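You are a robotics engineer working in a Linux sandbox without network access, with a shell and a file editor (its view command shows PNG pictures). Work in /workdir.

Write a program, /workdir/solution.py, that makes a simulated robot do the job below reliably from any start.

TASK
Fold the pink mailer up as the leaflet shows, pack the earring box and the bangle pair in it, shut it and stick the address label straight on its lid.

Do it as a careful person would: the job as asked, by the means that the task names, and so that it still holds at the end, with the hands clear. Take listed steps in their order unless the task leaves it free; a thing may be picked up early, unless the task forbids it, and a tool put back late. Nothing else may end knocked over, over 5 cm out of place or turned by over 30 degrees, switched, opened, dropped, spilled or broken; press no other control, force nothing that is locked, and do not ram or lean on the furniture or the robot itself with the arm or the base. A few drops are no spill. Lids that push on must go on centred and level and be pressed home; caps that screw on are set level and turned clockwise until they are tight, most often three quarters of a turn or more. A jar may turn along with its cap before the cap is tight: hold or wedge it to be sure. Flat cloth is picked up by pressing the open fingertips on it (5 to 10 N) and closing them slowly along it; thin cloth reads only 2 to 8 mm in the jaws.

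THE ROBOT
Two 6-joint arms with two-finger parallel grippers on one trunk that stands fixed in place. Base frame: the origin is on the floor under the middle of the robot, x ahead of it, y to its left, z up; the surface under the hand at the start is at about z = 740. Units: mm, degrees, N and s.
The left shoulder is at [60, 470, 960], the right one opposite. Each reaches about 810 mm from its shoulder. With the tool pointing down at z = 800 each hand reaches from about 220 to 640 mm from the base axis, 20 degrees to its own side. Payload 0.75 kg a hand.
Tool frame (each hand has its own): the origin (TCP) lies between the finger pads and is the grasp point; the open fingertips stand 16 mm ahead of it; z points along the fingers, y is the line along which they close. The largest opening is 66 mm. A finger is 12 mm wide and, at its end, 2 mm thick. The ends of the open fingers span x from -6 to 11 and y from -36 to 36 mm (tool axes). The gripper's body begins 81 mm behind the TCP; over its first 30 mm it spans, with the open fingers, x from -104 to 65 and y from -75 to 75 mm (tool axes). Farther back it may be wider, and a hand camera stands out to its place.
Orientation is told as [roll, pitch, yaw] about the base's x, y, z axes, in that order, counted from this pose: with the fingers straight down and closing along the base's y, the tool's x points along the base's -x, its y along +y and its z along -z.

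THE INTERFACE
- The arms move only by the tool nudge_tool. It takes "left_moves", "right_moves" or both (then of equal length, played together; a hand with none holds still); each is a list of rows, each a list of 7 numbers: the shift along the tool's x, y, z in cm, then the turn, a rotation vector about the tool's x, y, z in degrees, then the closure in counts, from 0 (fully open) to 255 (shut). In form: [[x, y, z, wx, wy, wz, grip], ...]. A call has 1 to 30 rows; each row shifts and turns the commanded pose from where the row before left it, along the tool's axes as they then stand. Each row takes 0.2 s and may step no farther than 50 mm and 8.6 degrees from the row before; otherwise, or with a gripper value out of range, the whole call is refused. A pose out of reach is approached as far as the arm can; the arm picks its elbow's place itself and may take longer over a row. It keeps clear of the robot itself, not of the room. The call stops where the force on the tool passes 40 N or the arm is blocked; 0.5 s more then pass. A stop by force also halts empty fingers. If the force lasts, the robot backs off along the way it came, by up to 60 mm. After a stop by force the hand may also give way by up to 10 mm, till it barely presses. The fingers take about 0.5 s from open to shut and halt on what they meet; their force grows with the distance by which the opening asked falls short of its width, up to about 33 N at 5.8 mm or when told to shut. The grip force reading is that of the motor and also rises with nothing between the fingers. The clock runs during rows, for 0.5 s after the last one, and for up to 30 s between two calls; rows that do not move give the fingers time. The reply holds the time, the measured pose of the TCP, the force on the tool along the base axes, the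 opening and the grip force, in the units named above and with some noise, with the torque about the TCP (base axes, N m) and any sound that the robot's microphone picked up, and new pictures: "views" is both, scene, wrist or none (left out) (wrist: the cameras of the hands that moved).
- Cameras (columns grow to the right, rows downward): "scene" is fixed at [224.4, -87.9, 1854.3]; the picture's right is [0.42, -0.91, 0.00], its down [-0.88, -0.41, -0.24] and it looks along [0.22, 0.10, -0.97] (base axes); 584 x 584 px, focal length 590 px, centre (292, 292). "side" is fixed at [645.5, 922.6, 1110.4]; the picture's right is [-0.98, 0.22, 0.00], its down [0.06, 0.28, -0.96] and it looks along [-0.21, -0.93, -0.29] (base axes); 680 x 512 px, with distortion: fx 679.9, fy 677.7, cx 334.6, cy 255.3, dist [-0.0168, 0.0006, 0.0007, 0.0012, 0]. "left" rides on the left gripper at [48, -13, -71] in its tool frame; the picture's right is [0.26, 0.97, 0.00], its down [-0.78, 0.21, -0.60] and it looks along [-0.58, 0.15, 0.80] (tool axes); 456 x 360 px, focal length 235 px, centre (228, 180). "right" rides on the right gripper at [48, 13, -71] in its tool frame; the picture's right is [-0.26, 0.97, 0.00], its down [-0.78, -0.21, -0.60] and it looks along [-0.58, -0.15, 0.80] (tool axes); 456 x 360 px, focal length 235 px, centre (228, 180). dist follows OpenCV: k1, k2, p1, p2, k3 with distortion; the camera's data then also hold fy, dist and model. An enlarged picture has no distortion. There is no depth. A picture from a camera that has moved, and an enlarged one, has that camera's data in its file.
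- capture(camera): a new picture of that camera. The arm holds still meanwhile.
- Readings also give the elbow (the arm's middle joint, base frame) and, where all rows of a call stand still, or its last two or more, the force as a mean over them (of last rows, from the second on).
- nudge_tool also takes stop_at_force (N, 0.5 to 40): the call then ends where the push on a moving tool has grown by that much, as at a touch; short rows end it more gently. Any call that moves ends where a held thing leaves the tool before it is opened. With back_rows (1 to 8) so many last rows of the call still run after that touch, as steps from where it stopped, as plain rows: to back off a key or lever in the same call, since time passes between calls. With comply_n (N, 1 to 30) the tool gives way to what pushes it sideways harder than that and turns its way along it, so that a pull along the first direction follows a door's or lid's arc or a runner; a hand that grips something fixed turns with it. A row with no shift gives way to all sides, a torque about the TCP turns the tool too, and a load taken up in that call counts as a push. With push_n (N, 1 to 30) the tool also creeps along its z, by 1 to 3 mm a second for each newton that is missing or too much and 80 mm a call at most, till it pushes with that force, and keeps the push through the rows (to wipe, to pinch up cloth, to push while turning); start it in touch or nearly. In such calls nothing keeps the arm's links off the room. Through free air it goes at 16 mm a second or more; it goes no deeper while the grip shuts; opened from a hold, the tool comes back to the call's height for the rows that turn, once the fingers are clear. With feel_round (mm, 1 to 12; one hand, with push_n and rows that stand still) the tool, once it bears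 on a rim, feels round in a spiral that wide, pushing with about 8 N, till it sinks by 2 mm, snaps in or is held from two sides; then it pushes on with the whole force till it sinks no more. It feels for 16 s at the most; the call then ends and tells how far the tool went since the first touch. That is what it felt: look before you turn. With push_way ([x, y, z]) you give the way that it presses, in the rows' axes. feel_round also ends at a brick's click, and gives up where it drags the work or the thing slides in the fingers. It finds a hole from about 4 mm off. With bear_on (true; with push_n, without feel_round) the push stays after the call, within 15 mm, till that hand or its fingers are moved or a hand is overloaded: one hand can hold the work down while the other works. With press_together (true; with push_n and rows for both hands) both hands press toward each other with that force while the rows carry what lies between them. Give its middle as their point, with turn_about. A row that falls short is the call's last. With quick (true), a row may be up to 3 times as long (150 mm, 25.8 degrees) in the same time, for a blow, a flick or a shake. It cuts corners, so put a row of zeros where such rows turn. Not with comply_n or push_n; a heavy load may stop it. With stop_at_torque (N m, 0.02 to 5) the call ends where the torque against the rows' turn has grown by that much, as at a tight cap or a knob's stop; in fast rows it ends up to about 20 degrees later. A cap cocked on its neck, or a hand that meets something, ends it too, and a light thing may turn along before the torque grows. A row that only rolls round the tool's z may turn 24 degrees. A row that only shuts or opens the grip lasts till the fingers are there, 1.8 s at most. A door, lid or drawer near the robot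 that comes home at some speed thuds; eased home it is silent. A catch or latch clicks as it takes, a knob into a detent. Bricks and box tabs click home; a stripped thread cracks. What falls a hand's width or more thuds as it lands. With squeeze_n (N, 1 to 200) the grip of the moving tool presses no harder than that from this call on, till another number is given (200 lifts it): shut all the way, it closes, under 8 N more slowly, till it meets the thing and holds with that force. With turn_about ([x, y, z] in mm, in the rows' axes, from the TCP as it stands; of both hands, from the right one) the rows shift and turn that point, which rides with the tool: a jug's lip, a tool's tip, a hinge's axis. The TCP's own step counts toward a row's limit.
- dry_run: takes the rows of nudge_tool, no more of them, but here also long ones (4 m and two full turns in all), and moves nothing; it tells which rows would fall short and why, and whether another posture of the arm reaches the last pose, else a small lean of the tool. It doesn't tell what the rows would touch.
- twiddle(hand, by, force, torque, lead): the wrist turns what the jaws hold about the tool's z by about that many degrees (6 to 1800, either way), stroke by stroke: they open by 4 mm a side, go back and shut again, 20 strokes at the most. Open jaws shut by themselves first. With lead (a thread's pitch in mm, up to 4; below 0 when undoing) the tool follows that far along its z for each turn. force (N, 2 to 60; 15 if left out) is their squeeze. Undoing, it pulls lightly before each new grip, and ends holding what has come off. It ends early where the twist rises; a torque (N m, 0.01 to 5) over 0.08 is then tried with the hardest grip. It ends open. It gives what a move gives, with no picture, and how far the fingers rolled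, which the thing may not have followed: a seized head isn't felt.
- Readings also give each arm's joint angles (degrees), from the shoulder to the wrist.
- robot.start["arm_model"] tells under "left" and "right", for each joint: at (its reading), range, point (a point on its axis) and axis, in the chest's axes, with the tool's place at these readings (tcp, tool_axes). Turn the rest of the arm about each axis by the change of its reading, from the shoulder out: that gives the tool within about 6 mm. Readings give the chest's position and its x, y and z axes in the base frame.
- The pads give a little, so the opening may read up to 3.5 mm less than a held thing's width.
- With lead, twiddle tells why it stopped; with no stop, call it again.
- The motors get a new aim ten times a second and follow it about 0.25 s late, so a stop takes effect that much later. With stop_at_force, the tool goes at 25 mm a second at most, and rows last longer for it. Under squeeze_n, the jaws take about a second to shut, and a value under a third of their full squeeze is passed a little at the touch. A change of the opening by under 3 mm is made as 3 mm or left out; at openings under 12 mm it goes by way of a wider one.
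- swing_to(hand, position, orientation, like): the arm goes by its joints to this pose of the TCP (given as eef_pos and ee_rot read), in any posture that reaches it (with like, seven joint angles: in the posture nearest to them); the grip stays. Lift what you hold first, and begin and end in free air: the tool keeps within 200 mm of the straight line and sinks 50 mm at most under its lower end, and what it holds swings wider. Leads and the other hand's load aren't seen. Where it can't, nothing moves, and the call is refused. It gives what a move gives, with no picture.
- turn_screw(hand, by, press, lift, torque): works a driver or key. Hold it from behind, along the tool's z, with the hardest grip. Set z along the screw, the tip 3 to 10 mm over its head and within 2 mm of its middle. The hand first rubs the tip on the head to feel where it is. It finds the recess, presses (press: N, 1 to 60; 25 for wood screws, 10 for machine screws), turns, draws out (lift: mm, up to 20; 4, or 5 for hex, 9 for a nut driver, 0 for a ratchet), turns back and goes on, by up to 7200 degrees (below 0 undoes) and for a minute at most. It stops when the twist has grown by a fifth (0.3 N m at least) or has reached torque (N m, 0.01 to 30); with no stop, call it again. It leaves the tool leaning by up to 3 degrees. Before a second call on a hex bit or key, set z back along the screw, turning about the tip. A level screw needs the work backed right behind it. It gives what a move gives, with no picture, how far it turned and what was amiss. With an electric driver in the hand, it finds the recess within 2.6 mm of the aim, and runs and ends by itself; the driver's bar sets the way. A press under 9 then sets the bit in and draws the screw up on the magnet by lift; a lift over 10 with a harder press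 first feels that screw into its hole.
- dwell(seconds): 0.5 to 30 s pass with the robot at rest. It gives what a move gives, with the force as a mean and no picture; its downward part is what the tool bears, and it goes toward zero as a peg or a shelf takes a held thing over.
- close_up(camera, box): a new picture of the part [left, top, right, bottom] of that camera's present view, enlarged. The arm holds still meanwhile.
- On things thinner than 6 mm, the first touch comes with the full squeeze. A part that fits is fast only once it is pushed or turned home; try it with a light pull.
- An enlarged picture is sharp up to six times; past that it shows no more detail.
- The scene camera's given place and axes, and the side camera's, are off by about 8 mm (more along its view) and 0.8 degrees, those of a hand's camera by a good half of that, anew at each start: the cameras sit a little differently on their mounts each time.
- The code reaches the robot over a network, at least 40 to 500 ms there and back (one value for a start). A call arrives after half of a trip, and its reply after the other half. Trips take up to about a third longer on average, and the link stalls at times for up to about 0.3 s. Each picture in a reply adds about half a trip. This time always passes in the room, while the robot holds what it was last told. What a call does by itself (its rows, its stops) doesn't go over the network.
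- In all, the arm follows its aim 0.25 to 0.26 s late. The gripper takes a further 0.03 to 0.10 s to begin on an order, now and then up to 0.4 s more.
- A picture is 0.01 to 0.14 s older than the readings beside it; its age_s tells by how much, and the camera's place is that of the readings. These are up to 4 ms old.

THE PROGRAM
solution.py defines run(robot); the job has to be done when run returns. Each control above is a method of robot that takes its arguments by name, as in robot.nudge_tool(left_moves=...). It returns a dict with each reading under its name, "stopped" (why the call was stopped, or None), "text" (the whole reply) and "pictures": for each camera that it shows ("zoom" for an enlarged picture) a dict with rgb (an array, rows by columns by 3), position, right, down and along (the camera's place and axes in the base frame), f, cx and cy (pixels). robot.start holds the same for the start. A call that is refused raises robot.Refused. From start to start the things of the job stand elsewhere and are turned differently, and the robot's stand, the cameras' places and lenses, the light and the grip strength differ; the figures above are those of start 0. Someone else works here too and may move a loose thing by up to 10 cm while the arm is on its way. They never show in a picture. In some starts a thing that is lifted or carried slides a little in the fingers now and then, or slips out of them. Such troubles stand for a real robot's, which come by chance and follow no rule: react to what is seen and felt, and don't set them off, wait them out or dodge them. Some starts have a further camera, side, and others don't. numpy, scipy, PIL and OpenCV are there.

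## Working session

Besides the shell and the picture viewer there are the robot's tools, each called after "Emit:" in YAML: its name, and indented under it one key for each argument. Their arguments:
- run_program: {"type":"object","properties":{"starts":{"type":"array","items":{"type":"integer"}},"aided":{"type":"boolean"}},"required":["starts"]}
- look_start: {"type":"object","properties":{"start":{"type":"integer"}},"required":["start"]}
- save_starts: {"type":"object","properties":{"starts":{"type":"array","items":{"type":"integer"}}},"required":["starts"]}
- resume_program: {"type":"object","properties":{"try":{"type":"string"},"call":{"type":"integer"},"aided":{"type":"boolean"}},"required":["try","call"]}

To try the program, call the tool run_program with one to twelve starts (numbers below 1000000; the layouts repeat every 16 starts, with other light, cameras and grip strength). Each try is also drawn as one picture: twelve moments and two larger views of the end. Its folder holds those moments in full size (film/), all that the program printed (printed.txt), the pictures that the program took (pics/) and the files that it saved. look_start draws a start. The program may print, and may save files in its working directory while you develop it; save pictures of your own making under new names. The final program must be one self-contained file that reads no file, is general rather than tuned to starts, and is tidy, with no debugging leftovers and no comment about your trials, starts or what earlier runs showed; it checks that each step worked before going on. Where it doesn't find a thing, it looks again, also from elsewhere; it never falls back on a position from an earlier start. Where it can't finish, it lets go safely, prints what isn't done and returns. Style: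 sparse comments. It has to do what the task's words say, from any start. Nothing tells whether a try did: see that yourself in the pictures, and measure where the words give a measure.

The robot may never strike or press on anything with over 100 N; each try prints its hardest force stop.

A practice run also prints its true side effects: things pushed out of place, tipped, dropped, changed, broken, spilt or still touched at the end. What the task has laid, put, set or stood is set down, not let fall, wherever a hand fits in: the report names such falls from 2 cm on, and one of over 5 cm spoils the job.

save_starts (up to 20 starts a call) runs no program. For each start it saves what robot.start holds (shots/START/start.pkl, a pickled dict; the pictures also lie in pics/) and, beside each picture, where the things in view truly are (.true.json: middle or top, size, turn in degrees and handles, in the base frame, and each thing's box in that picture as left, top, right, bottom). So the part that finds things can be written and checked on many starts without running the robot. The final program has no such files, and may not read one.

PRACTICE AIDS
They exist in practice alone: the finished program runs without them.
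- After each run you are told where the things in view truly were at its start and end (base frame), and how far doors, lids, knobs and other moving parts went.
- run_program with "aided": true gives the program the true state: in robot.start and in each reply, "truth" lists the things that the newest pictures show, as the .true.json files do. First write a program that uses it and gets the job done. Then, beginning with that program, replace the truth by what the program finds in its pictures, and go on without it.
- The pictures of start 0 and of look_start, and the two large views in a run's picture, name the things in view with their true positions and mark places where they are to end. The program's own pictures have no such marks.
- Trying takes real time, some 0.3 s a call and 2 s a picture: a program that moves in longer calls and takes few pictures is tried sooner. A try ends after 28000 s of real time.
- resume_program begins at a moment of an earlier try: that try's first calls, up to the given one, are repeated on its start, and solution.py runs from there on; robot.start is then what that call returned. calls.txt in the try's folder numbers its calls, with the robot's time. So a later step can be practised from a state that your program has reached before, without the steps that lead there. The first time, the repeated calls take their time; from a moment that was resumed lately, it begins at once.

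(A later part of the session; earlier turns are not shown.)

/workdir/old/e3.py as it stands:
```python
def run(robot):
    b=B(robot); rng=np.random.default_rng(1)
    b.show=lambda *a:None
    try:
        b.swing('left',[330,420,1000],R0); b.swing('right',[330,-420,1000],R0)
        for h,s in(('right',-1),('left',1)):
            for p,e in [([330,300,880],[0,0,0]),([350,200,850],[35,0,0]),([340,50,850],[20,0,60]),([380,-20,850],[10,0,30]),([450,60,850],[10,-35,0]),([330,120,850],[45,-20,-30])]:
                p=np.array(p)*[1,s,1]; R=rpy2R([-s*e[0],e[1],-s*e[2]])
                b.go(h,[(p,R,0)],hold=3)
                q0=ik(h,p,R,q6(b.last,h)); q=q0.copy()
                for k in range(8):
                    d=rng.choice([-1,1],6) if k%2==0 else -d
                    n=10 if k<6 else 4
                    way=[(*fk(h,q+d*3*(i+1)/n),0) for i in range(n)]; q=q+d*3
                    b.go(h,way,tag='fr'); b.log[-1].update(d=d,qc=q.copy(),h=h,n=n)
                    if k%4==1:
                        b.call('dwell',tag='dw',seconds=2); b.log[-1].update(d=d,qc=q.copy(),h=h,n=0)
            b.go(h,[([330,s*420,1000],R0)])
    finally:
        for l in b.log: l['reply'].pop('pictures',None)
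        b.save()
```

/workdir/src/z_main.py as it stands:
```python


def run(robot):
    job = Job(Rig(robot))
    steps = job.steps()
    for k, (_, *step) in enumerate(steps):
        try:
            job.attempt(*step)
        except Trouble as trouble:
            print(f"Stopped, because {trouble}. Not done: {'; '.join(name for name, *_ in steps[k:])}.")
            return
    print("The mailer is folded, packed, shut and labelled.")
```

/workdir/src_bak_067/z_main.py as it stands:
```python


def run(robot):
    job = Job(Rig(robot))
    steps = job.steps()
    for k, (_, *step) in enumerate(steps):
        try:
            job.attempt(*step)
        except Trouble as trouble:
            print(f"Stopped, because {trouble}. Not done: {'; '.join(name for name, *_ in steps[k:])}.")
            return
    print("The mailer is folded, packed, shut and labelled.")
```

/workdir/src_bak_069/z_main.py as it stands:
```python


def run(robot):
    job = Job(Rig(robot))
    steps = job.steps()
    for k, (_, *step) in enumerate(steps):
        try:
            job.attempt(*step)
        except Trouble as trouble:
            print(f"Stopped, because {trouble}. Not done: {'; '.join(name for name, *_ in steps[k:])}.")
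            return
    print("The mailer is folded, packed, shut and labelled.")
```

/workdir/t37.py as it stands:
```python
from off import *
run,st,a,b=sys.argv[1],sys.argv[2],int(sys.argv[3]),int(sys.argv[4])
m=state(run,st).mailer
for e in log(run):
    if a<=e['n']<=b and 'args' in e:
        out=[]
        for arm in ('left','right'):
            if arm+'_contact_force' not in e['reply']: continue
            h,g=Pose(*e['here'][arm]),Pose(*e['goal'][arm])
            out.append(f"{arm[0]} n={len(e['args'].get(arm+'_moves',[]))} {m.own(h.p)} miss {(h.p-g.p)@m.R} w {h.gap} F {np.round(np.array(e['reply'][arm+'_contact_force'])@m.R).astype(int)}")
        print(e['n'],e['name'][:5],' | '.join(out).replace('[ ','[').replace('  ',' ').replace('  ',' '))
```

View /workdir/a.png

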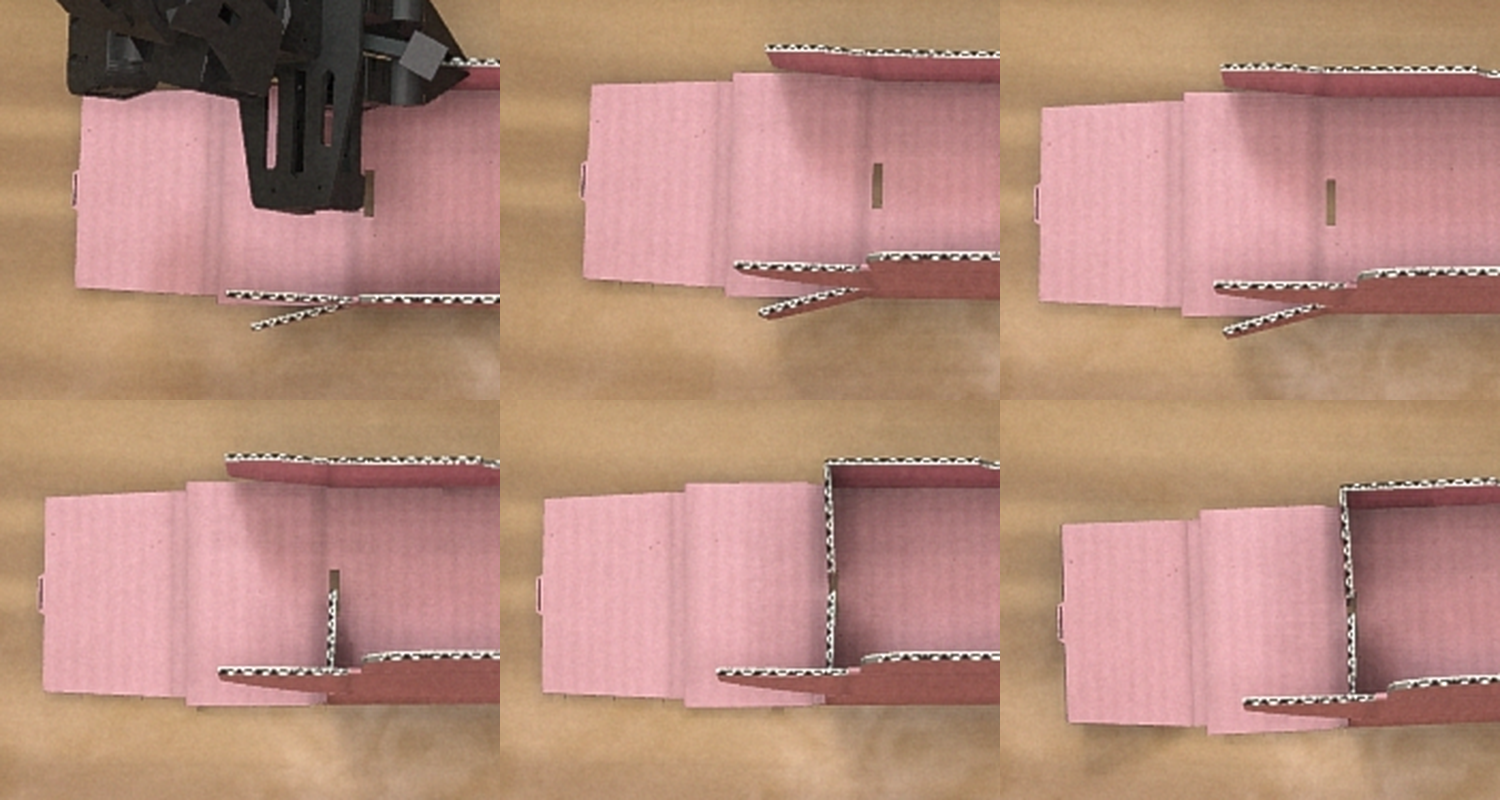

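```bash
cd /workdir && cat dev.py build.py; ls x; cat x/e3.py 2>/dev/null | head -30; python3 t37.py 070_start303 s4 262 277; sed -n 258,264p runs/070_start303/calls.txt
```

```text
# ================= development layer
import re, pickle, io, base64, zlib, sys, traceback, time
np.set_printoptions(precision=1, suppress=True, linewidth=200)
LOG = []
NCALL = [0]
TRUTH = {}
SEEN = {}
_call = Rig.call


def _logged(self, name, **k):
    NCALL[0] += 1
    try:
        r = _call(self, name, **k)
    except Exception as e:
        LOG.append(dict(n=NCALL[0], name=name, refused=str(e)))
        raise
    e = dict(n=NCALL[0], name=name, args=k, reply={a: b for a, b in r.items() if a != 'pictures'},
             here={a.name: tuple(a.here) for a in self.arms}, goal={a.name: tuple(a.goal) for a in self.arms},
             q={a.name: a.q.copy() for a in self.arms}, cams={})
    for c, pic in (r.get('pictures') or {}).items():
        cam = Camera.of(pic)
        if c in ('left', 'right'):
            cam = getattr(self, c).camera(pic)
        elif c == 'scene' or k.get('camera') == 'scene':
            cam = cam._replace(R=self.scene.R, p=self.scene.p)
        e['cams'][c] = tuple(cam._replace(rgb=None))
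    tr = r.get('truth')
    if tr and r.get('pictures'):
        for t in (tr['things'] if isinstance(tr, dict) else tr):
            TRUTH[t['name']] = dict(t, n=NCALL[0])
    LOG.append(e)
    snd = [l for l in r.get('text', '').split('\n') if re.search('sound|click|thud|hear|stopp', l, re.I)]
    if snd:
        note('  SOUND', snd)
    return r


Rig.call = _logged
SHORT = {'front wall': 'F', 'back wall': 'B', 'lid': 'lid', 'tuck flap': 'tuck'}
for _s in ('left', 'right'):
    for _a, _b in [('outer wall', 'o'), ('wall top', 't'), ('inner wall', 'i'), ('front ear', 'fe'), ('back ear', 'be'), ('lid wing', 'w')]:
        SHORT[f'{_s} {_a}'] = _s[0].upper() + _b


def note(*a):
    with open('notes.txt', 'a') as f:
        print(f'{NCALL[0]}', ' '.join(' '.join(map(str, a)).replace('[ ', '[').split(' ')).replace('  ', ' ').replace('  ', ' '), file=f)


def arms_note(job, tag=''):
    out = []
    for a in job.rig.arms:
        if job.mailer is not None and norm(job.mailer.own(a.here.p)) < 530 and norm(a.here.p - SEEN.get(a.name, 0)) + abs(a.width - SEEN.get(a.name + 'w', 0)) > 0.7:
            SEEN[a.name], SEEN[a.name + 'w'] = a.here.p, a.width
            out.append(f'{a.name[0].upper()} {job.mailer.own(a.here.p)} miss {a.miss @ job.mailer.R} w {a.width} F {np.round(a.force @ job.mailer.R).astype(int)}')
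    snd = [l for l in LOG[-1].get('reply', {}).get('text', '').split('\n') if l and not l.startswith(('left_', 'right_', 'chest', 't:')) and 'joints allow' not in l] if LOG else ''
    note(tag, ' | '.join(out), snd or '')


def peek(job, tag='', cams=()):
    n0 = NCALL[0]
    arms_note(job, tag)
    if not cams or not PEEK[0]:
        return
    for c in cams:
        if isinstance(c, str) and c == 'side' and job.side_pic is None:
            c = 'scene'
        if isinstance(c, str) and c == 'side':
            cam = Camera.of(job.side_pic)
            px = cam.project(job.mailer.at([0, 20, 50]))
            h = 170 * cam.f / norm(cam.p - job.mailer.at([0, 0, 0]))
            x0, y0 = np.clip(px[0] - 1.2 * h, 0, 680 - 2.4 * h), np.clip(px[1] - .9 * h, 0, 512 - 1.8 * h)
            job.rig.call('close_up', camera='side', box=[int(x0), int(y0), int(x0 + 2.4 * h), int(y0 + 1.8 * h)])
        elif isinstance(c, Place):
            job.rig.overview(c.at([[-70, -70, 0], [70, 70, 0], [70, -70, 0], [-70, 70, 0]]))
            if job.side_pic is not None:
                cam = Camera.of(job.side_pic); px = cam.project(c.p); h = max(70 * cam.f / norm(cam.p - c.p), 45)
                x0, y0 = np.clip(px[0] - 1.2 * h, 0, 680 - 2.4 * h), np.clip(px[1] - .9 * h, 0, 512 - 1.8 * h)
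                job.rig.call('close_up', camera='side', box=[int(x0), int(y0), int(x0 + 2.4 * h), int(y0 + 1.8 * h)])
        elif not isinstance(c, str):
            job.rig.overview(job.mailer.at(c))
        elif c == 'scene':
            job.rig.overview(job.mailer.at([[-220, -120, 0], [220, -120, 0], [-150, 200, 0], [150, 200, 0]]))
        else:
            job.rig.call('capture', camera=c)
    truth_note(job, n0)


PEEK = [True]


def seen(job, m, spans, share):
    old, job.mailer = job.mailer, m
    truth_note(job, NCALL[0] - 3, f'look {m.x:.0f} {m.y:.0f} {m.yaw:.1f} s={share:.2f} ' + ' '.join(f'{nm(k)}={m.folds[k]:.0f}' for k in spans or ()))
    job.mailer = old


def nm(k): return {'front':'F','back':'B'}.get(k,k) if isinstance(k,str) else ('R' if k[1]>0 else 'L')+''.join(w[0] for w in k[0].split())


def truth_note(job, n0, head='  '):
    if not TRUTH:
        return head.strip() and note(head)
    s = ' '.join(f"{SHORT.get(k[12:], k[12:])}={v['now']:.0f}" for k, v in sorted(TRUTH.items()) if v['n'] > n0 and 'now' in v and abs(v['now']) >= 1)
    m = TRUTH.get('pink mailer')
    l = TRUTH.get('address label')
    if l and l['n'] > n0 and job.mailer.folds['lid'] > 45:
        s += f" LABEL {l['centre']} {job.mailer.own(l['centre'])} yaw {l['yaw']} tilt {l.get('tilt')} z {l.get('foot_top_z')} size {l['size']}"
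    note(head, 'T:', s, '|', m and m['n'] > n0 and f"{job.mailer.own(m['centre'])} {wrap(m['yaw'] - job.mailer.yaw):.0f} {m.get('tilt')}")


class _P(pickle.Pickler):
    def persistent_id(self, o):
        if isinstance(o, type) and globals().get(o.__name__) is o and o.__module__ == Job.__module__:
            return 'c:' + o.__name__
        if o is ROBOT[0]:
            return 'robot'
        if isinstance(o, np.ndarray) and o.ndim == 3 and o.dtype == np.uint8 and o.size > 1e5:
            return 'img:%d,%d,%d' % o.shape


class _U(pickle.Unpickler):
    def persistent_load(self, i):
        if i == 'robot':
            return ROBOT[0]
        if i.startswith('img:'):
            return np.zeros([int(v) for v in i[4:].split(',')], np.uint8)
        return globals()[i[2:]]


ROBOT = [None]


def checkpoint(job, name):
    b = io.BytesIO()
    job.rig.heard = ''
    _P(b).dump((NCALL[0], job))
    open(f'state_{name}.pkl', 'wb').write(b.getvalue())
    open('states.txt', 'a').write(f'{name} {NCALL[0]}\n')


Job.peek, Job.seen, Job.mark = peek, seen, checkpoint


def run(robot):
    ROBOT[0] = robot
    try:
        if STATE:
            NCALL[0], job = _U(io.BytesIO(zlib.decompress(base64.b64decode(STATE)))).load()
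        else:
            job = Job(Rig(robot))
            job.side_pic = robot.start['pictures'].get('side')
        try:
            experiment(job)
        finally:
            checkpoint(job, 'end')
    except Exception:
        note(traceback.format_exc())
        print(traceback.format_exc()[-600:])
    finally:
        pickle.dump(LOG, open('log.pkl', 'wb'))


def _hexa(a, b, step=9):
    """surface points of the solid between two rectangles (x0,x1,y0,y1,z)"""
    a, b = np.array(a, float), np.array(b, float); out = []
    n = int(abs(a[4] - b[4]) / step) + 2
    for k, t in enumerate(np.linspace(0, 1, n)):
        x0, x1, y0, y1, z = a + t * (b - a)
        xs, ys = np.linspace(x0, x1, int(abs(x1 - x0) / step) + 2), np.linspace(y0, y1, int(abs(y1 - y0) / step) + 2)
        out += [(x, y, z) for i, x in enumerate(xs) for j, y in enumerate(ys) if k in (0, n - 1) or i in (0, len(xs) - 1) or j in (0, len(ys) - 1)]
    return np.array(out)


_FINGER = np.vstack([_hexa((-1.5, 8.5, 0, 2.4, 16), (-28, 22, 4.5, 27, -43), 5), _hexa((-28, 22, 4.5, 27, -43), (-20, 20, 5, 27, -81))])
_BODY = {s: dict(rail=_hexa((-38, 38, -75, 75, -81), (-38, 38, -75, 75, -112)), body=_hexa((-35, 35, -40, 40, -112), (-30, 30, -30, 30, -225), 14),
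                 d405=np.vstack([_hexa((-108, -66, -22, 22, -81), (-116, -70, -22, 22, -130)), _hexa((-66, -30, -15, 15, -105), (-66, -30, -15, 15, -150))]),
                 cam=_hexa((42, 65, -13 * s - 12, -13 * s + 12, -64), (42, 65, -13 * s - 12, -13 * s + 12, -92))) for s in (1, -1)}


def hand_parts(arm, pose):
    f = _FINGER + [0, pose.gap / 2, 0]
    parts = dict(_BODY[arm.side], fingers=np.vstack([f, f * [1, -1, 1]]))
    return {k: (v - TIP) @ pose.R.T + pose.p for k, v in parts.items()}


def clearance(job, poses):
    from scipy.spatial import cKDTree
    P = {a: hand_parts(a, p) for a, p in poses.items()}
    out = {}
    for a, parts in P.items():
        body = np.vstack([v for k, v in parts.items() if k != 'fingers'])
        out['table ' + a.name] = body[:, 2].min() - TABLE
        out['plate ' + a.name] = np.maximum(body[:, 0] - 178, body[:, 2] - 834).min()
    A, B = [np.vstack(list(p.values())) for p in P.values()]
    out['hands'] = cKDTree(A).query(B)[0].min()
    return out


_play = Rig.play


def _checked(self, tracks, **k):
    worst = {}
    n = max(map(len, tracks.values()))
    for i in list(range(0, n, 3)) + [n - 1]:
        poses = {a: a.pose_at(*tracks[a][min(i, len(tracks[a]) - 1)]) if a in tracks and norm(a.miss) < 5 else a.here for a in self.arms}
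        for key, v in clearance(None, poses).items():
            worst[key] = min(worst.get(key, 1e9), v)
    bad = {k: round(v) for k, v in worst.items() if v < (20 if k == 'hands' else 8)}
    if bad:
        note('  TIGHT', bad)
    return _play(self, tracks, **k)


if 'CHECK' in globals():
    Rig.play = _checked
"""build.py EXPERIMENT.py [RUN_DIR STATE] | build.py final"""
import sys,glob,base64,zlib,re
src=''.join(open(f).read() for f in sorted(glob.glob('src/[a-y]_*.py')))
if sys.argv[1]=='final':
    out=''.join(l for l in (src+open('src/z_main.py').read()).splitlines(True) if not re.search(r'\.(peek|mark|seen)\(|\bnote\(|truth_note\(',l))
    assert not re.search('TRUTH|NCALL|traceback',out)
else:
    st=''
    if len(sys.argv)>2:
        st=base64.b64encode(zlib.compress(open(f'runs/{sys.argv[2]}/state_{sys.argv[3]}.pkl','rb').read())).decode()
        print([l.strip() for l in open(f'runs/{sys.argv[2]}/states.txt') if l.split()[0]==sys.argv[3]])
    out=src+'\nCHECK=1\n'+open('dev.py').read()+f'\nSTATE="{st}"\n'+open(sys.argv[1]).read()
compile(out,'solution.py','exec')
open('solution.py','w').write(out)
_.py
e1.py
e10.py
e11.py
e12.py
e13.py
e14.py
e15.py
e16.py
e17.py
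e18.py
e19.py
e2.py
e20.py
e21.py
e22.py
e23.py
e24.py
e25.py
e26.py
e27.py
e28.py
e29.py
e3.py
e30.py
e4.py
e48.py
e49.py
e5.py
e50.py
e51.py
e52.py
e53.py
e54.py
e55.py
e6.py
e7.py
e8.py
e9.py
from7.py
full.py
h.py
inj4.py
inject.py
pry4.py
to4.py
def experiment(job):
    rig=job.rig; L,R=job.left,job.right
    for e in (90,50):
        P=lambda a,d: job.pose(np.array([-a.side*190,95,0])+d,tilt(e,90-90*a.side),-Y,0)
        rig.move({a:P(a,[0,0,60]) for a in (L,R)},step=25,by_joints=True)
        rig.move({a:P(a,[0,0,6]) for a in (L,R)},step=10); rig.settle(L,R)
        for d in ([0,0,0],[0,0,-5],[0,0,-10],[0,0,-16],[8,0,-16],[-8,0,-16],[0,0,-16],[0,8,-16],[0,-8,-16],[0,0,-16],[0,0,-8],[0,0,8]):
            rig.move({a:P(a,d) for a in (L,R)},step=4,rest=2); arms_note(job,str(d))
        rig.move({a:P(a,[0,0,60]) for a in (L,R)},step=25)
262 swing l n=0 [-110.7 -50.5 43.5] miss [4.3 6.7 12.8] w 2.2 F [-1 0 13] | r n=0 [283.8 56.7 208.1] miss [90.7 -19.1 -81.7] w 0.0 F [-1 -2 1]
263 nudge l n=0 [-110.4 -50.3 43.7] miss [4.6 6.9 13.1] w 2.2 F [0 -1 12] | r n=8 [119. -16.3 54.6] miss [0.9 -1.8 -0.4] w 65.9 F [2 -2 1]
264 nudge l n=0 [-110.4 -50.2 43.7] miss [4.6 6.9 13.1] w 2.2 F [0 -1 13] | r n=4 [111.8 -16.4 14.2] miss [0.7 -1.9 -0.4] w 65.9 F [1 -2 1]
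265 nudge l n=0 [-110.4 -50.2 43.7] miss [4.6 6.9 13.1] w 2.2 F [-1 0 13] | r n=2 [110.2 -14.2 14.2] miss [-0.9 0.3 -0.3] w 65.9 F [1 -1 2]
266 nudge l n=0 [-111.2 -50. 43.6] miss [3.8 7.1 12.9] w 2.2 F [-4 -1 14] | r n=30 [92.7 -11.3 50.6] miss [23.3 8.7 -10.6] w 65.9 F [7 0 3]
267 nudge l n=0 [-111.2 -50. 43.6] miss [3.8 7.1 12.9] w 2.2 F [-1 0 14] | r n=6 [76.4 -11.7 64.5] miss [7. 8.3 3.3] w 65.9 F [6 0 6]
268 captu 
269 nudge l n=0 [-111.2 -50. 43.6] miss [3.8 7.1 12.9] w 2.2 F [-2 -1 13] | r n=7 [117.2 -13.1 55.2] miss [-0.9 1.4 0.2] w 65.9 F [-2 2 -1]
270 captu 
271 nudge l n=0 [-111.2 -50. 43.6] miss [3.8 7.1 12.9] w 2.2 F [-1 0 14] | r n=1 [117.3 -13.1 55.2] miss [-0.8 1.4 0.2] w 65.9 F [-2 2 -2]
272 nudge l n=0 [-111.2 -50. 43.6] miss [3.8 7.1 12.9] w 2.2 F [-1 -1 13] | r n=4 [111.2 -14.3 14.3] miss [0.2 0.3 -0.2] w 65.9 F [1 -1 2]
273 nudge l n=0 [-111.2 -50. 43.6] miss [3.8 7.1 12.9] w 2.2 F [-1 0 14] | r n=28 [86.4 -16.5 46.2] miss [1. 1.8 -1. ] w 65.9 F [1 0 -2]
274 captu 
275 nudge l n=0 [-111.2 -50. 43.6] miss [3.8 7.2 12.9] w 2.2 F [-1 -2 13] | r n=7 [80.3 -14. 42.6] miss [1. 0.9 -0.6] w 30.2 F [2 -1 -2]
276 nudge l n=0 [-111.3 -50. 43.6] miss [3.8 7.2 12.9] w 2.2 F [-1 -1 14] | r n=4 [85.4 -13.4 40.8] miss [-1.3 1.4 0.5] w 1.8 F [-3 2 0]
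277 captu 
258 612.9 s nudge_tool
259 615.4 s nudge_tool
260 615.5 s close_up
261 617.9 s capture
262 621.3 s swing_to
263 623.6 s nudge_tool
264 625.1 s nudge_tool
```

```bash
cd /workdir && cp old/solution_069.py solution.py && wc -l solution.py && diff -r src src_bak_069 && echo same && grep -n "def raise_side" -A 120 src/e_job.py
```

```text
1765 solution.py
same
```

```bash
cd /workdir && wc -l src/* && grep -n "def \|^class " src/e_job.py src/z_main.py
```

```text
  378 src/a_core.py
  373 src/b_mailer.py
   89 src/c_things.py
  435 src/d_hand.py
  516 src/e_job.py
   12 src/z_main.py
 1803 total
src/e_job.py:15:def holding(shape, place, gap):
src/e_job.py:20:def pinching(label, gap):
src/e_job.py:25:def sighting(arm, blank):
src/e_job.py:40:class Job:
src/e_job.py:41:    def __init__(self, rig):
src/e_job.py:48:    def steps(self):
src/e_job.py:63:    def clear(self):
src/e_job.py:70:    def attempt(self, step, *arguments):
src/e_job.py:83:    def views(self, hand):
src/e_job.py:90:    def find(self, shape):
src/e_job.py:99:    def close_look(self, shape, place, *reaches):
src/e_job.py:106:    def look(self, spans=None, reach=12.0):
src/e_job.py:108:        def zoom(mailer):
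src/e_job.py:126:    def survey(self):
src/e_job.py:162:    def lane(self, x, wish, left, right):
src/e_job.py:164:        def room(points, wide, band):
src/e_job.py:172:    def stands_at(self, y):
src/e_job.py:175:    def hold(self, hand, y):
src/e_job.py:186:    def set_square(self, y, spans):
src/e_job.py:192:    def drag(self, x, y):
src/e_job.py:201:            def spot(side):
src/e_job.py:207:            def tips(share, z, force=0):
src/e_job.py:226:    def fold(self, crease, move, least, expected, spans):
src/e_job.py:239:    def raise_wall(self, name, x):
src/e_job.py:240:        def move():
src/e_job.py:250:    def fold_ears(self, hand):
src/e_job.py:266:    def fold_side(self, hand, holder):
src/e_job.py:269:        def flap(*folds):
src/e_job.py:298:    def packed(self, shape):
src/e_job.py:301:    def best_grip(self, shape):
src/e_job.py:308:        def cost(turned):
src/e_job.py:321:    def take(self, shape):
src/e_job.py:343:    def put(self, shape):
src/e_job.py:368:    def look_in(self, shape):
src/e_job.py:378:    def push_aside(self, shape):
src/e_job.py:380:        def tips(x, z, gap=0):
src/e_job.py:390:    def pack(self, shape):
src/e_job.py:407:    def fold_right_wing(self):
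src/e_job.py:415:    def fold_left_wing(self):
src/e_job.py:424:    def stays_shut(self):
src/e_job.py:432:    def shut(self):
src/e_job.py:444:    def on_lid(self, z):
src/e_job.py:448:    def dab(self, x, y, gap, down=85):
src/e_job.py:453:    def take_label(self):
src/e_job.py:472:    def lay_label(self):
src/e_job.py:504:    def press_label(self):
src/z_main.py:3:def run(robot):
```

```bash
cd /workdir && cat src/e_job.py src/z_main.py
```

```text
# ---------------------------------------------------------------- the job

PLATE = 178.0
GOODS = EARRING_BOX, BANGLES
HAND_OUTLINE = rim(np.array([(x, y, -97) for y, x in both_halves([(22, -116), (75, -38), (75, 38), (25, 65)])]), 10)[0]
LEANING = axes([0, sind(16), -cosd(16)], Y)

Grip = namedtuple("Grip", "point gap width turns x")
GRIPS = {EARRING_BOX.name: Grip(point=[0, 2, 5], gap=OPEN, width=49, turns=90, x=17),
         BANGLES.name: Grip(point=[28.3, 2, 8], gap=28, width=4, turns=15, x=-29.5)}


def holding(shape, place, gap):
    """The grip on one of the goods: the jaws along the place's x, and leaning away from an open lid behind it."""
    return Pose(place.at(GRIPS[shape.name].point), place.R @ LEANING, gap)


def pinching(label, gap):
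    """The grip from the right on the label's near corner."""
    return Pose(label.at(PINCH), label.R @ axes(slope(14, 11), -Y), gap)


def sighting(arm, blank):
    """Joint angles, with the hand turned in many ways, at which its camera sees the blank."""
    near = unit((arm.shoulder - blank.p) * [1, 1, 0])
    for roll, pitch, yaw, height in [(0, 0, 0, 160), (30, 0, 60, 130), (0, 0, 60, 150), (0, -25, 0, 140),
                                     (0, 0, -60, 150), (30, 0, -30, 130), (40, 0, 0, 110)]:
        R = Rotation.from_euler("xyz", [-arm.side * roll, pitch, -arm.side * yaw], degrees=True).as_matrix() @ DOWN
        gaze = R @ arm.mount[0][:, 2]
        for by in (0, 50, 100, 150):
            with suppress(Trouble):
                q = arm.joints(Pose(blank.at([0, 25, height]) - 0.45 * height * (gaze / -gaze[2] + Z) + by * near, R, OPEN))
                if q[2] > 28:
                    yield q
                    break


class Job:
    def __init__(self, rig):
        self.rig = rig
        self.left, self.right = self.hands = [Hand(self, arm) for arm in rig.arms]
        self.mailer = Mailer(BENCH, 0, SQUARE)
        self.places = {}
        self.board = self.feeder = None

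    def steps(self):
        left, right = self.hands
        return [("find the things", self.survey),
                ("fold the back wall up", self.raise_wall, "back", 305),
                ("fold the front wall up", self.raise_wall, "front", BENCH),
                ("lock the left side wall", self.fold_side, left, right),
                ("lock the right side wall", self.fold_side, right, left),
                ("pack the earring box", self.pack, EARRING_BOX),
                ("pack the bangle pair", self.pack, BANGLES),
                ("fold the lid's right wing", self.fold_right_wing),
                ("fold its tuck flap and left wing", self.fold_left_wing),
                ("shut the lid", self.shut),
                ("lay the label on the lid", self.lay_label),
                ("press the label down", self.press_label)]

    def clear(self):
        for hand in self.hands:
            for _ in range(3):
                with suppress(Trouble):
                    hand.clear()
                    break

    def attempt(self, step, *arguments):
        """Do a step; after trouble, clear the hands and begin it again."""
        for tries_left in (2, 1, 0):
            try:
                return step(*arguments)
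            except Trouble:
                note('TROUBLE', traceback.format_exc()[-700:])
                self.clear()
                if not tries_left:
                    raise

    # ---- looking

    def views(self, hand):
        """Pictures of the table on a hand's side, from ever other places."""
        for x, y in ((280, 510), (230, 280), (430, 400)):
            hand.approach(Pose(np.array([x, y * hand.arm.side, 1020.0]), DOWN, OPEN))
            yield self.rig.overview()
            yield self.rig.look(hand.arm)

    def find(self, shape):
        hand, z = (self.right, FEEDER) if shape is LABEL else (self.left, BOARD)
        for camera in self.views(hand):
            place = find_shape(camera, shape, z)
            if place:
                self.places[shape.name] = place
                return place
        raise Trouble(f"the {shape.name} is not to be seen")

    def close_look(self, shape, place, *reaches):
        """A shape's place near the given one, by the enlarged scene picture; or None."""
        camera = self.rig.overview(place.at(rectangle(70, -70, 70)))
        seen, share = max((locate_shape(camera, shape, place, reach) for reach in reaches), key=lambda fit: fit[1])
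        note('close', shape.name, place.own(seen.p), f'{seen.yaw - place.yaw:.1f} s={share:.2f}'); truth_note(self, NCALL[0] - 1)
        return seen if share > 0.55 else None

    def look(self, spans=None, reach=12.0):
        """Find the mailer again, and how far these creases stand folded."""
        def zoom(mailer):
            lid = 290 if mailer.folds["back"] < 45 else 100
            return self.rig.overview(mailer.at([(side * x, y, z) for side in (1, -1) for x, y, z in
                                                ((230, -130, 0), (230, 100, 0), (230, 60, 230), (100, lid, 0))]))

        if self.mailer.folds["back"] > 45 and self.mailer.folds["outer", -1] < 80:
            spans = {"back": (60, 100)} | (spans or {})
        mailer, share = locate_mailer(zoom(self.mailer), self.mailer, spans, reach)
        if share < 0.66:
            found = find_mailer(self.rig.overview(), self.mailer)
            if found and (norm(found.p - mailer.p) > 6 or abs(wrap(found.yaw - mailer.yaw)) > 4):
                mailer, share = max((mailer, share), locate_mailer(zoom(found), found, spans), key=lambda fit: fit[1])
        self.seen(mailer, spans, share)
        if share < 0.33:
            raise Trouble("the mailer is not to be seen")
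        self.mailer = mailer
        return mailer.folds

    def survey(self):
        """Find the blank, calibrate the arms and cameras on it, and find what stands beside it."""
        rig = self.rig
        parked = {arm: arm.joints(Pose(np.array([280.0, 510 * arm.side, 1020]), DOWN, OPEN), UNTWISTED) for arm in rig.arms}
        for arm, q in parked.items():
            rig.swing(arm, q)
        scene = rig.overview()
        blank = find_mailer(scene, self.mailer) or next(filter(None, (
            find_mailer(camera, self.mailer) for hand in self.hands for camera in self.views(hand))), None)
        if not blank:
            raise Trouble("the flat mailer is not to be seen")
        sights = []
        for arm in rig.arms:
            for q in sighting(arm, blank):
                rig.travel({arm: (q, OPEN)})
                camera, count = locate_hand_camera(rig.look(arm), blank)
                note('sight', count)
                if count > 60:
                    sights.append((arm, arm.q, camera))
            rig.travel({arm: (parked[arm], OPEN)})
        scene = rig.overview()
        later = find_mailer(scene, blank)
        if not later or norm(later.p - blank.p) > 8 or min(sum(seer is arm for seer, *_ in sights) for arm in rig.arms) < 3:
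            raise Trouble("the hands' cameras did not see the blank lie still")
        self.mailer = calibrate(rig.arms, blank, sights)
        rig.scene = locate_camera(scene, self.mailer, (16, 12, 8, 5, 3, 2))[0]
        close = locate_camera(rig.overview(self.mailer.at(rectangle(230, -130, 290))), self.mailer, (4, 3, 2))[0]
        rig.scene = rig.scene._replace(R=close.R, p=close.p)
        box, bangles = (self.find(shape).p for shape in GOODS)
        board = Place(*(box + bangles)[:2] / 2, atand(*(box - bangles)[1::-1]))
        self.board = board.at(rim(rectangle(100, -60, 60))[0])
        self.feeder = self.find(LABEL).at(rim(rectangle(60, -5, 110))[0])
        note('survey', [a.offset for a in rig.arms], [(k, v.p, round(v.yaw)) for k, v in self.places.items()])

    # ---- folding

    def lane(self, x, wish, left, right):
        """The y nearest to the wish where the mailer, at x, has this much room on either side for a hand."""
        def room(points, wide, band):
            return np.where(abs(points[:, 0] - x) < band, wide, 140 if self.mailer.folds["back"] < 45 else 0)

        goods = np.array([self.places[shape.name].p for shape in GOODS if not self.packed(shape)]).reshape(-1, 3)
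        low = (self.feeder[:, 1] + room(self.feeder, right, right / 3)).max()
        high = np.r_[self.board[:, 1] - room(self.board, left, 65), goods[:, 1] - room(goods, left + 70, 160)].min()
        return np.clip(wish, low, high) if low < high else (low + high) / 2

    def stands_at(self, y):
        return abs(self.mailer.x - BENCH) < 15 and abs(self.mailer.y - y) < 12 and abs(self.mailer.yaw - SQUARE) < 5

    def hold(self, hand, y):
        """Take the box by its front wall and draw it square to this y; the other hand helps where it stands askew."""
        if hand.s * wrap(self.mailer.yaw - SQUARE) < -10:
            helper = self.hands[hand is self.left]
            helper.hold_front()
            helper.slide(y)
            helper.let_go()
            self.look()
        hand.hold_front()
        hand.slide(y)

    def set_square(self, y, spans):
        if not self.stands_at(y):
            self.hold(self.right, y)
            self.right.let_go()
            self.look(spans)

    def drag(self, x, y):
        """Slide the blank square to the robot, to this place, under two fingertips."""
        for count in range(5):
            old = self.mailer
            by = np.array([x - old.x, y - old.y, wrap(SQUARE - old.yaw)])
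            if (abs(by) < np.array([8, 8, 3]) * (1 + count / 6)).all():
                return
            by *= min(1, 40 / max(abs(by[2]), 1))

            def spot(side):
                if old.folds["back"] > 45:
                    return [160 * side, 0]
                farthest = max(place.at([104 * side, 0, 0])[0] for place in (old, old.moved(by)))
                return [104 * side, np.clip(385 - farthest, -35, 78)]

            def tips(share, z, force=0):
                place = old.moved(share * by)
                poses = {self.rig.left: Pose(place.at([*spot(-1), z]), axes([0, -cosd(66), -sind(66)], -X), 0),
                         self.rig.right: Pose(place.at([*spot(1), z]), axes([0, cosd(85), -sind(85)], Y), 0)}
                return {arm: arm.pressing(pose, -force * Z) if force else pose for arm, pose in poses.items()}

            self.rig.travel({hand.arm: (hand.prepare([tips(0, 70)[hand.arm]]), 0) for hand in self.hands})
            self.rig.move(tips(0, 8), step=12)
            self.rig.move(tips(0, 3, 4), step=3)
            way = [tips(share, 3, 4) for share in (0.25, 0.5, 0.75, 1)]
            self.rig.move({arm: [poses[arm] for poses in way] for arm in self.rig.arms}, step=8)
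            for _ in range(2):
                self.rig.move({arm: shifted(arm.goal, (pose.p - arm.here.p) * [1, 1, 0]) for arm, pose in tips(1, 3).items()})
            self.mailer = old.moved(by)
            self.rig.move({arm: shifted(arm.here, 50 * Z)._replace(gap=0) for arm in self.rig.arms}, step=14)
            self.rig.travel({hand.arm: (hand.aside(hand.arm.q_goal), 0) for hand in self.hands})
            self.look(reach=30)
        raise Trouble("the blank does not slide into place")

    def fold(self, crease, move, least, expected, spans):
        """Repeat a move till the crease is seen to stay folded by at least this angle."""
        for _ in range(3):
            if self.mailer.folds[crease] < least:
                before = self.mailer
                move()
                self.mailer = self.mailer.folded({crease: expected})
                self.look(spans)
                if norm(self.mailer.p - before.p) > 25 or abs(wrap(self.mailer.yaw - before.yaw)) > 8:
                    raise Trouble("the mailer has shifted")
        if self.mailer.folds[crease] < least:
            raise Trouble("a crease does not stay folded")

    def raise_wall(self, name, x):
        def move():
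            self.right.hold_flap()
            self.left.raise_wall(name)
            self.right.leave()

        spans = {name: (0, 125)} | {(name + " ear", s): (-30, 30) for s in (1, -1)}
        if self.look(spans)[name] < 30:
            self.drag(x, self.lane(x, -20, 242, 234))
        self.fold(name, move, 75, 87, spans)

    def fold_ears(self, hand):
        ears = {1: ("back ear", hand.s), -1: ("front ear", hand.s)}
        for _ in range(8):
            folds = self.look(dict.fromkeys(ears.values(), (-30, 130)))
            end = next((end for end, ear in ears.items() if folds[ear] < 83), None)
            if folds["back"] < 82:
                hand.nudge_back_wall()
                self.mailer = self.mailer.folded({"back": 87})
            elif end:
                hand.fold_ear(end, 152.5 if folds[ears[end]] < 45 else 159)
                self.mailer = self.mailer.folded({ears[end]: 90})
            else:
                return
            hand.withdraw(0)
        raise Trouble("the ears do not stay folded in")

    def fold_side(self, hand, holder):
        creases = outer, top, _ = [(name, hand.s) for name in ("outer", "top", "inner")]

        def flap(*folds):
            return dict(zip(creases, folds))

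        begun, creased = self.mailer.folds[outer] != 0, self.mailer.folds[top] > 40
        seen = self.look(flap((20, 95), (45, 90), (0, 100)) if creased else flap((0, 70), (0, 25), (-5, 45)) if begun else {})
        room = (-20, 242, 234) if hand is self.left else (20, 110, 318)
        self.hold(holder, self.mailer.y if begun else self.lane(BENCH, *room))
        if not begun:
            self.fold_ears(hand)
        self.mark("ears" + hand.arm.name[0])
        if not creased:
            self.mailer = self.mailer.folded(flap(40, 5, 10))
            folds = [seen[crease] for crease in creases] if seen[outer] > 22 else hand.raise_side()
            hand.crease_side(folds)
            self.mailer = self.mailer.folded(flap(30, 50, 20))
        if self.mailer.y * hand.s > 95:
            hand.withdraw(0)
            holder.slide(80 * hand.s)
            self.look()
        self.mark("lifted" + hand.arm.name[0])
        self.mailer = self.mailer.folded(flap(55, 55, 50))
        if not hand.roll_side():
            raise Trouble("the side wall's tab does not click home")
        self.mailer = self.mailer.folded(flap(90, 80, 100) | dict.fromkeys(
            ["back", "front", ("back ear", hand.s), ("front ear", hand.s)], 89.5))
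        holder.let_go()

    # ---- packing

    def packed(self, shape):
        return self.mailer.folds["front"] > 45 and (abs(self.mailer.own(self.places[shape.name].p)[:2]) < [55, 32]).all()

    def best_grip(self, shape):
        """The thing's place, turned to that of its like sides by which the left hand takes it most easily."""
        arm, place, grip = self.left.arm, self.places[shape.name], GRIPS[shape.name]
        last = arm.joints(holding(shape, self.mailer, 0), UNTWISTED)
        lid = self.mailer.at(np.linspace((-126, 55, 0), (126, 55, 0), 26))
        others = [self.places[other.name].p for other in GOODS if other is not shape]

        def cost(turned):
            pose = holding(shape, turned, 0)
            try:
                joints = [arm.joints(behind(pose, back), UNTWISTED) for back in (0, 65)]
            except Trouble:
                return np.inf
            room = cdist([pose.p + side * grip.gap / 2 * pose.R[:, 1] for side in (1, -1)], others).min()
            body = np.vstack([behind(pose, back).p + HAND_OUTLINE @ pose.R.T for back in (0, 65)])
            return (abs(joints[0] - last)[5] + 20 * max(12 - min(map(arm.slack, joints)), 0) + 10 * max(55 - room, 0)
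                    + 10 * max(30 + PLATE - body[:, 0].min(), 0) + 10 * max(30 - cdist(body[:, :2], lid[:, :2]).min(), 0))

        return min((Place(place.x, place.y, place.yaw + more, place.z) for more in range(0, 360, grip.turns)), key=cost)

    def take(self, shape):
        """Close in on one of the goods and grip it if it is seen to lie where it was; tells whether it is held."""
        hand, arm, grip = self.left, self.left.arm, GRIPS[shape.name]
        expected = self.best_grip(shape)
        hand.approach(behind(holding(shape, expected, OPEN), 65), holding(shape, self.mailer, 0))
        place = find_shape(self.rig.look(arm), shape, BOARD - 5, 10)
        note('seen', shape.name, place and (place.p - expected.p, round(wrap(place.yaw - expected.yaw, 90)), round(place.z)), TRUTH.get(shape.name, {}).get('centre'))
        self.places[shape.name] = place or self.find(shape)
        if not place or norm((place.p - expected.p)[:2]) > 14:
            return False
        pose = holding(shape, self.best_grip(shape), grip.gap)
        hand.move(behind(pose, 28), 10)
        self.rig.settle(arm)
        hand.move(pose)
        if arm.miss[2] < 5:
            hand.move(pose._replace(gap=0), rest=7, squeeze_n=20)
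            self.peek("gripped", ("left",))
            if abs(arm.width - grip.width) < 3.5:
                return True
        hand.move([pose, behind(pose, 65)], 10, squeeze_n=200)
        return False

    def put(self, shape):
        """Carry what the left hand holds into the mailer, set it down and look where it lies."""
        hand, arm, grip = self.left, self.left.arm, GRIPS[shape.name]
        down = holding(shape, Place(*self.mailer.at([grip.x, 6, 0])[:2], self.mailer.yaw, TABLE + CARD), 0)
        high = shifted(down, self.mailer.R @ [0, -8, 88])
        lifted = arm.goal._replace(p=np.r_[arm.goal.p[:2], high.p[2]])
        out = max(self.mailer.own(lifted.p)[0] + 270, 0) * self.mailer.R[:, 0]
        route = [arm.goal, lifted, shifted(lifted, -out), shifted(high, -270 * self.mailer.R[:, 0]), high]
        hand.way_back = route[-2::-1]
        hand.move(route[1:], 12)
        if arm.width > grip.width - 2.5:
            hand.move(shifted(down, 14 * Z), 8)
        if arm.width > grip.width - 2.5:
            self.rig.settle(arm)
            hand.move(shifted(down, -1.5 * Z), 3)
            self.peek("down", ("left",))
            if arm.miss[2] > 12:
                raise Trouble(f"the {shape.name} does not go down into the mailer")
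            loose = shifted(down, self.mailer.R @ [-4 * (shape is BANGLES), 0, 0])._replace(gap=grip.width + 9)
            hand.move(loose, 3, rest=2, squeeze_n=200)
            hand.move([shifted(loose, 30 * Z), shifted(loose, 65 * Z)], 8)
        hand.way_back = []
        hand.move(high._replace(gap=OPEN), 8, squeeze_n=200)
        self.look_in(shape)

    def look_in(self, shape):
        """With the left hand over the mailer, see where one of the goods lies."""
        place = find_shape(self.rig.look(self.left.arm), shape, TABLE + CARD)
        note('lies', shape.name, place and (self.mailer.own(place.p), round(wrap(place.yaw - self.mailer.yaw, 90))), self.mailer.own(TRUTH.get(shape.name, {}).get('centre', [0, 0, 0]))); truth_note(self, NCALL[0] - 1)
        if place:
            self.places[shape.name] = place
        else:
            self.left.leave()
            self.find(shape)

    def push_aside(self, shape):
        """Push the earring box to the mailer's right end."""
        def tips(x, z, gap=0):
            return Pose(self.mailer.at([max(x - 33, -46), np.clip(y, -8, 10), z]), self.mailer.R @ LEANING, gap)

        x, y, _ = self.mailer.own(self.places[shape.name].p)
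        self.left.approach(tips(x - 9, 95))
        self.left.move(tips(x - 9, 9), 10)
        self.left.move(tips(38, 9), 3)
        self.left.move([tips(30, 9), tips(30, 70), tips(45, 95, OPEN)], 10)
        self.look_in(shape)

    def pack(self, shape):
        spans = {"lid": (-6, 20)}
        self.look(spans)
        for _ in range(6):
            if not self.packed(shape):
                self.left.leave()
                self.set_square(max(self.lane(BENCH, self.mailer.y, 170, 135), -38), spans)
                if self.take(shape):
                    self.put(shape)
            elif shape is EARRING_BOX and self.mailer.own(self.places[shape.name].p)[0] < 32:
                self.push_aside(shape)
            else:
                return self.left.leave()
        raise Trouble(f"the {shape.name} is not in the mailer")

    # ---- shutting and labelling

    def fold_right_wing(self):
        spans = {"lid": (-6, 20), ("wing", 1): (-10, 130)}
        self.look(spans)
        self.hold(self.left, self.lane(BENCH, np.clip(self.mailer.y, 10, 90), 100, 350))
        self.look(spans)
        self.fold(("wing", 1), self.right.fold_wing, 82, 92, spans)
        self.left.let_go()

    def fold_left_wing(self):
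        spans = {"lid": (-6, 20), "tuck": (-10, 110), ("wing", -1): (-10, 130)}
        self.look(spans)
        self.hold(self.right, np.clip(self.mailer.y, 0, 170))
        self.look(spans)
        self.fold("tuck", self.left.crease_tuck, 35, 58, spans)
        self.fold(("wing", -1), self.left.fold_wing, 82, 92, spans)
        self.right.let_go()

    def stays_shut(self):
        if self.mailer.folds["lid"] > 80:
            self.look()
            if lies_shut(self.rig.overview(self.mailer.at(rectangle(160, -160, 160))), self.mailer):
                return True
            self.mailer = self.mailer.folded({"lid": 48, "tuck": 70})
        return False

    def shut(self):
        spans = {"lid": (-6, 75), "tuck": (20, 110)}
        if not self.stays_shut():
            self.look(spans)
            self.set_square(np.clip(self.mailer.y, 0, 170), spans)
            self.right.hold_side()
            self.left.tuck_in()
            self.mailer = self.mailer.folded({"lid": 91, "tuck": 89})
            self.right.let_go()
            if not self.stays_shut():
                raise Trouble("the lid does not stay shut")

    def on_lid(self, z):
        """The label's place on the lid, at this height over the table."""
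        return Place(*self.mailer.at([22, 0, 0])[:2], self.mailer.yaw, TABLE + z)

    def dab(self, x, y, gap, down=85):
        """The left hand's poses for pressing on this point of the label's place."""
        tips = self.left.pose(self.mailer.own(self.on_lid(64).at([x, y, 1])) * [-1, 1, 1], slope(down), Y, gap)
        return [shifted(tips, 8 * Z), tips, self.left.pressing(tips, -7 * Z)]

    def take_label(self):
        """Pinch the label where it overhangs its feeder, and draw it off."""
        hand, place = self.right, self.find(LABEL)
        hand.approach(shifted(behind(pinching(place, 26), 45), 65 * Z), pinching(place, 0), pinching(self.on_lid(80), 0))
        hand.move(behind(pinching(place, 26), 40), 10)
        place = self.close_look(LABEL, place, 10)
        if not place:
            raise Trouble("the label is not where it was")
        hand.move(behind(pinching(place, 26), 20))
        self.rig.settle(hand.arm)
        hand.move(pinching(place, 26))
        self.rig.settle(hand.arm)
        hand.move(pinching(place, 0), 3, rest=3)
        self.peek("pinched", (place,))
        hand.way_back = [shifted(pinching(place, 0), 70 * Z), pinching(place, 0)]
        hand.move(shifted(pinching(place, 0), place.R @ [0, -12, 3]), 2)
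        hand.move(shifted(pinching(place, 0), place.R @ [0, -30, 30]), 3)
        return place

    def lay_label(self):
        """Hold the label straight over the lid, tack its far end down and slip the fingers off it."""
        hand, arm = self.right, self.right.arm
        self.look()
        feeder = self.take_label()
        hand.move([shifted(arm.goal, 45 * Z), pinching(self.on_lid(150), 0)], 12)
        if self.close_look(LABEL, feeder, 10):
            hand.way_back = []
            raise Trouble("the label stays on its feeder")
        self.look()
        aim = goal = Place(*self.on_lid(0).at([-1, 3, 0])[:2], self.mailer.yaw, TABLE + 98)
        for _ in range(4):
            hand.move(pinching(aim, 0), 8)
            self.rig.settle(arm)
            seen = self.close_look(HELD_LABEL, goal, 10, 20)
            if not seen or norm(seen.p - goal.p) < 2.5 and abs(seen.yaw - goal.yaw) < 1:
                break
            aim = Place(*(aim.p + goal.p - seen.p)[:2], aim.yaw + goal.yaw - seen.yaw, aim.z)
        low = shifted(pinching(aim, 0), -14 * Z)
        above, *touch = self.dab(-4, 24, 0, 72)
        self.left.approach(shifted(above, 70 * Z))
        self.rig.move({arm: low, self.left.arm: shifted(above, 10 * Z)}, step=10)
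        low = shifted(low, self.mailer.R @ [0, 2, -3])
        self.rig.move({arm: low, self.left.arm: touch}, step=3, rest=3)
        hand.way_back = []
        self.peek("tacked", ("right",))
        loose = shifted(low._replace(gap=14), 6 * Z)
        hand.move(loose, 3, rest=2)
        hand.move(behind(loose, 25), 2)
        hand.withdraw(30)
        self.left.withdraw(60)

    def press_label(self):
        for gap in (34, 0):
            self.look()
            dabs = [self.dab(0, y, gap) for y in (14, 0, -14, -28, 28)]
            self.left.approach(shifted(dabs[0][0], 50 * Z))
            for above, *touch in dabs:
                self.left.move([above, *touch, touch[-1], touch[-1], above], 5)
            self.left.withdraw(60)
        self.look()
        seen = self.close_look(LABEL, self.on_lid(64), 12)
        self.peek("end", (self.on_lid(64),))
        if not seen or abs(seen.yaw - self.mailer.yaw) > 5:
            raise Trouble("the label is not seen to lie straight on the lid")


def run(robot):
    job = Job(Rig(robot))
    steps = job.steps()
    for k, (_, *step) in enumerate(steps):
        try:
            job.attempt(*step)
        except Trouble as trouble:
            print(f"Stopped, because {trouble}. Not done: {'; '.join(name for name, *_ in steps[k:])}.")
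            return
    print("The mailer is folded, packed, shut and labelled.")
```

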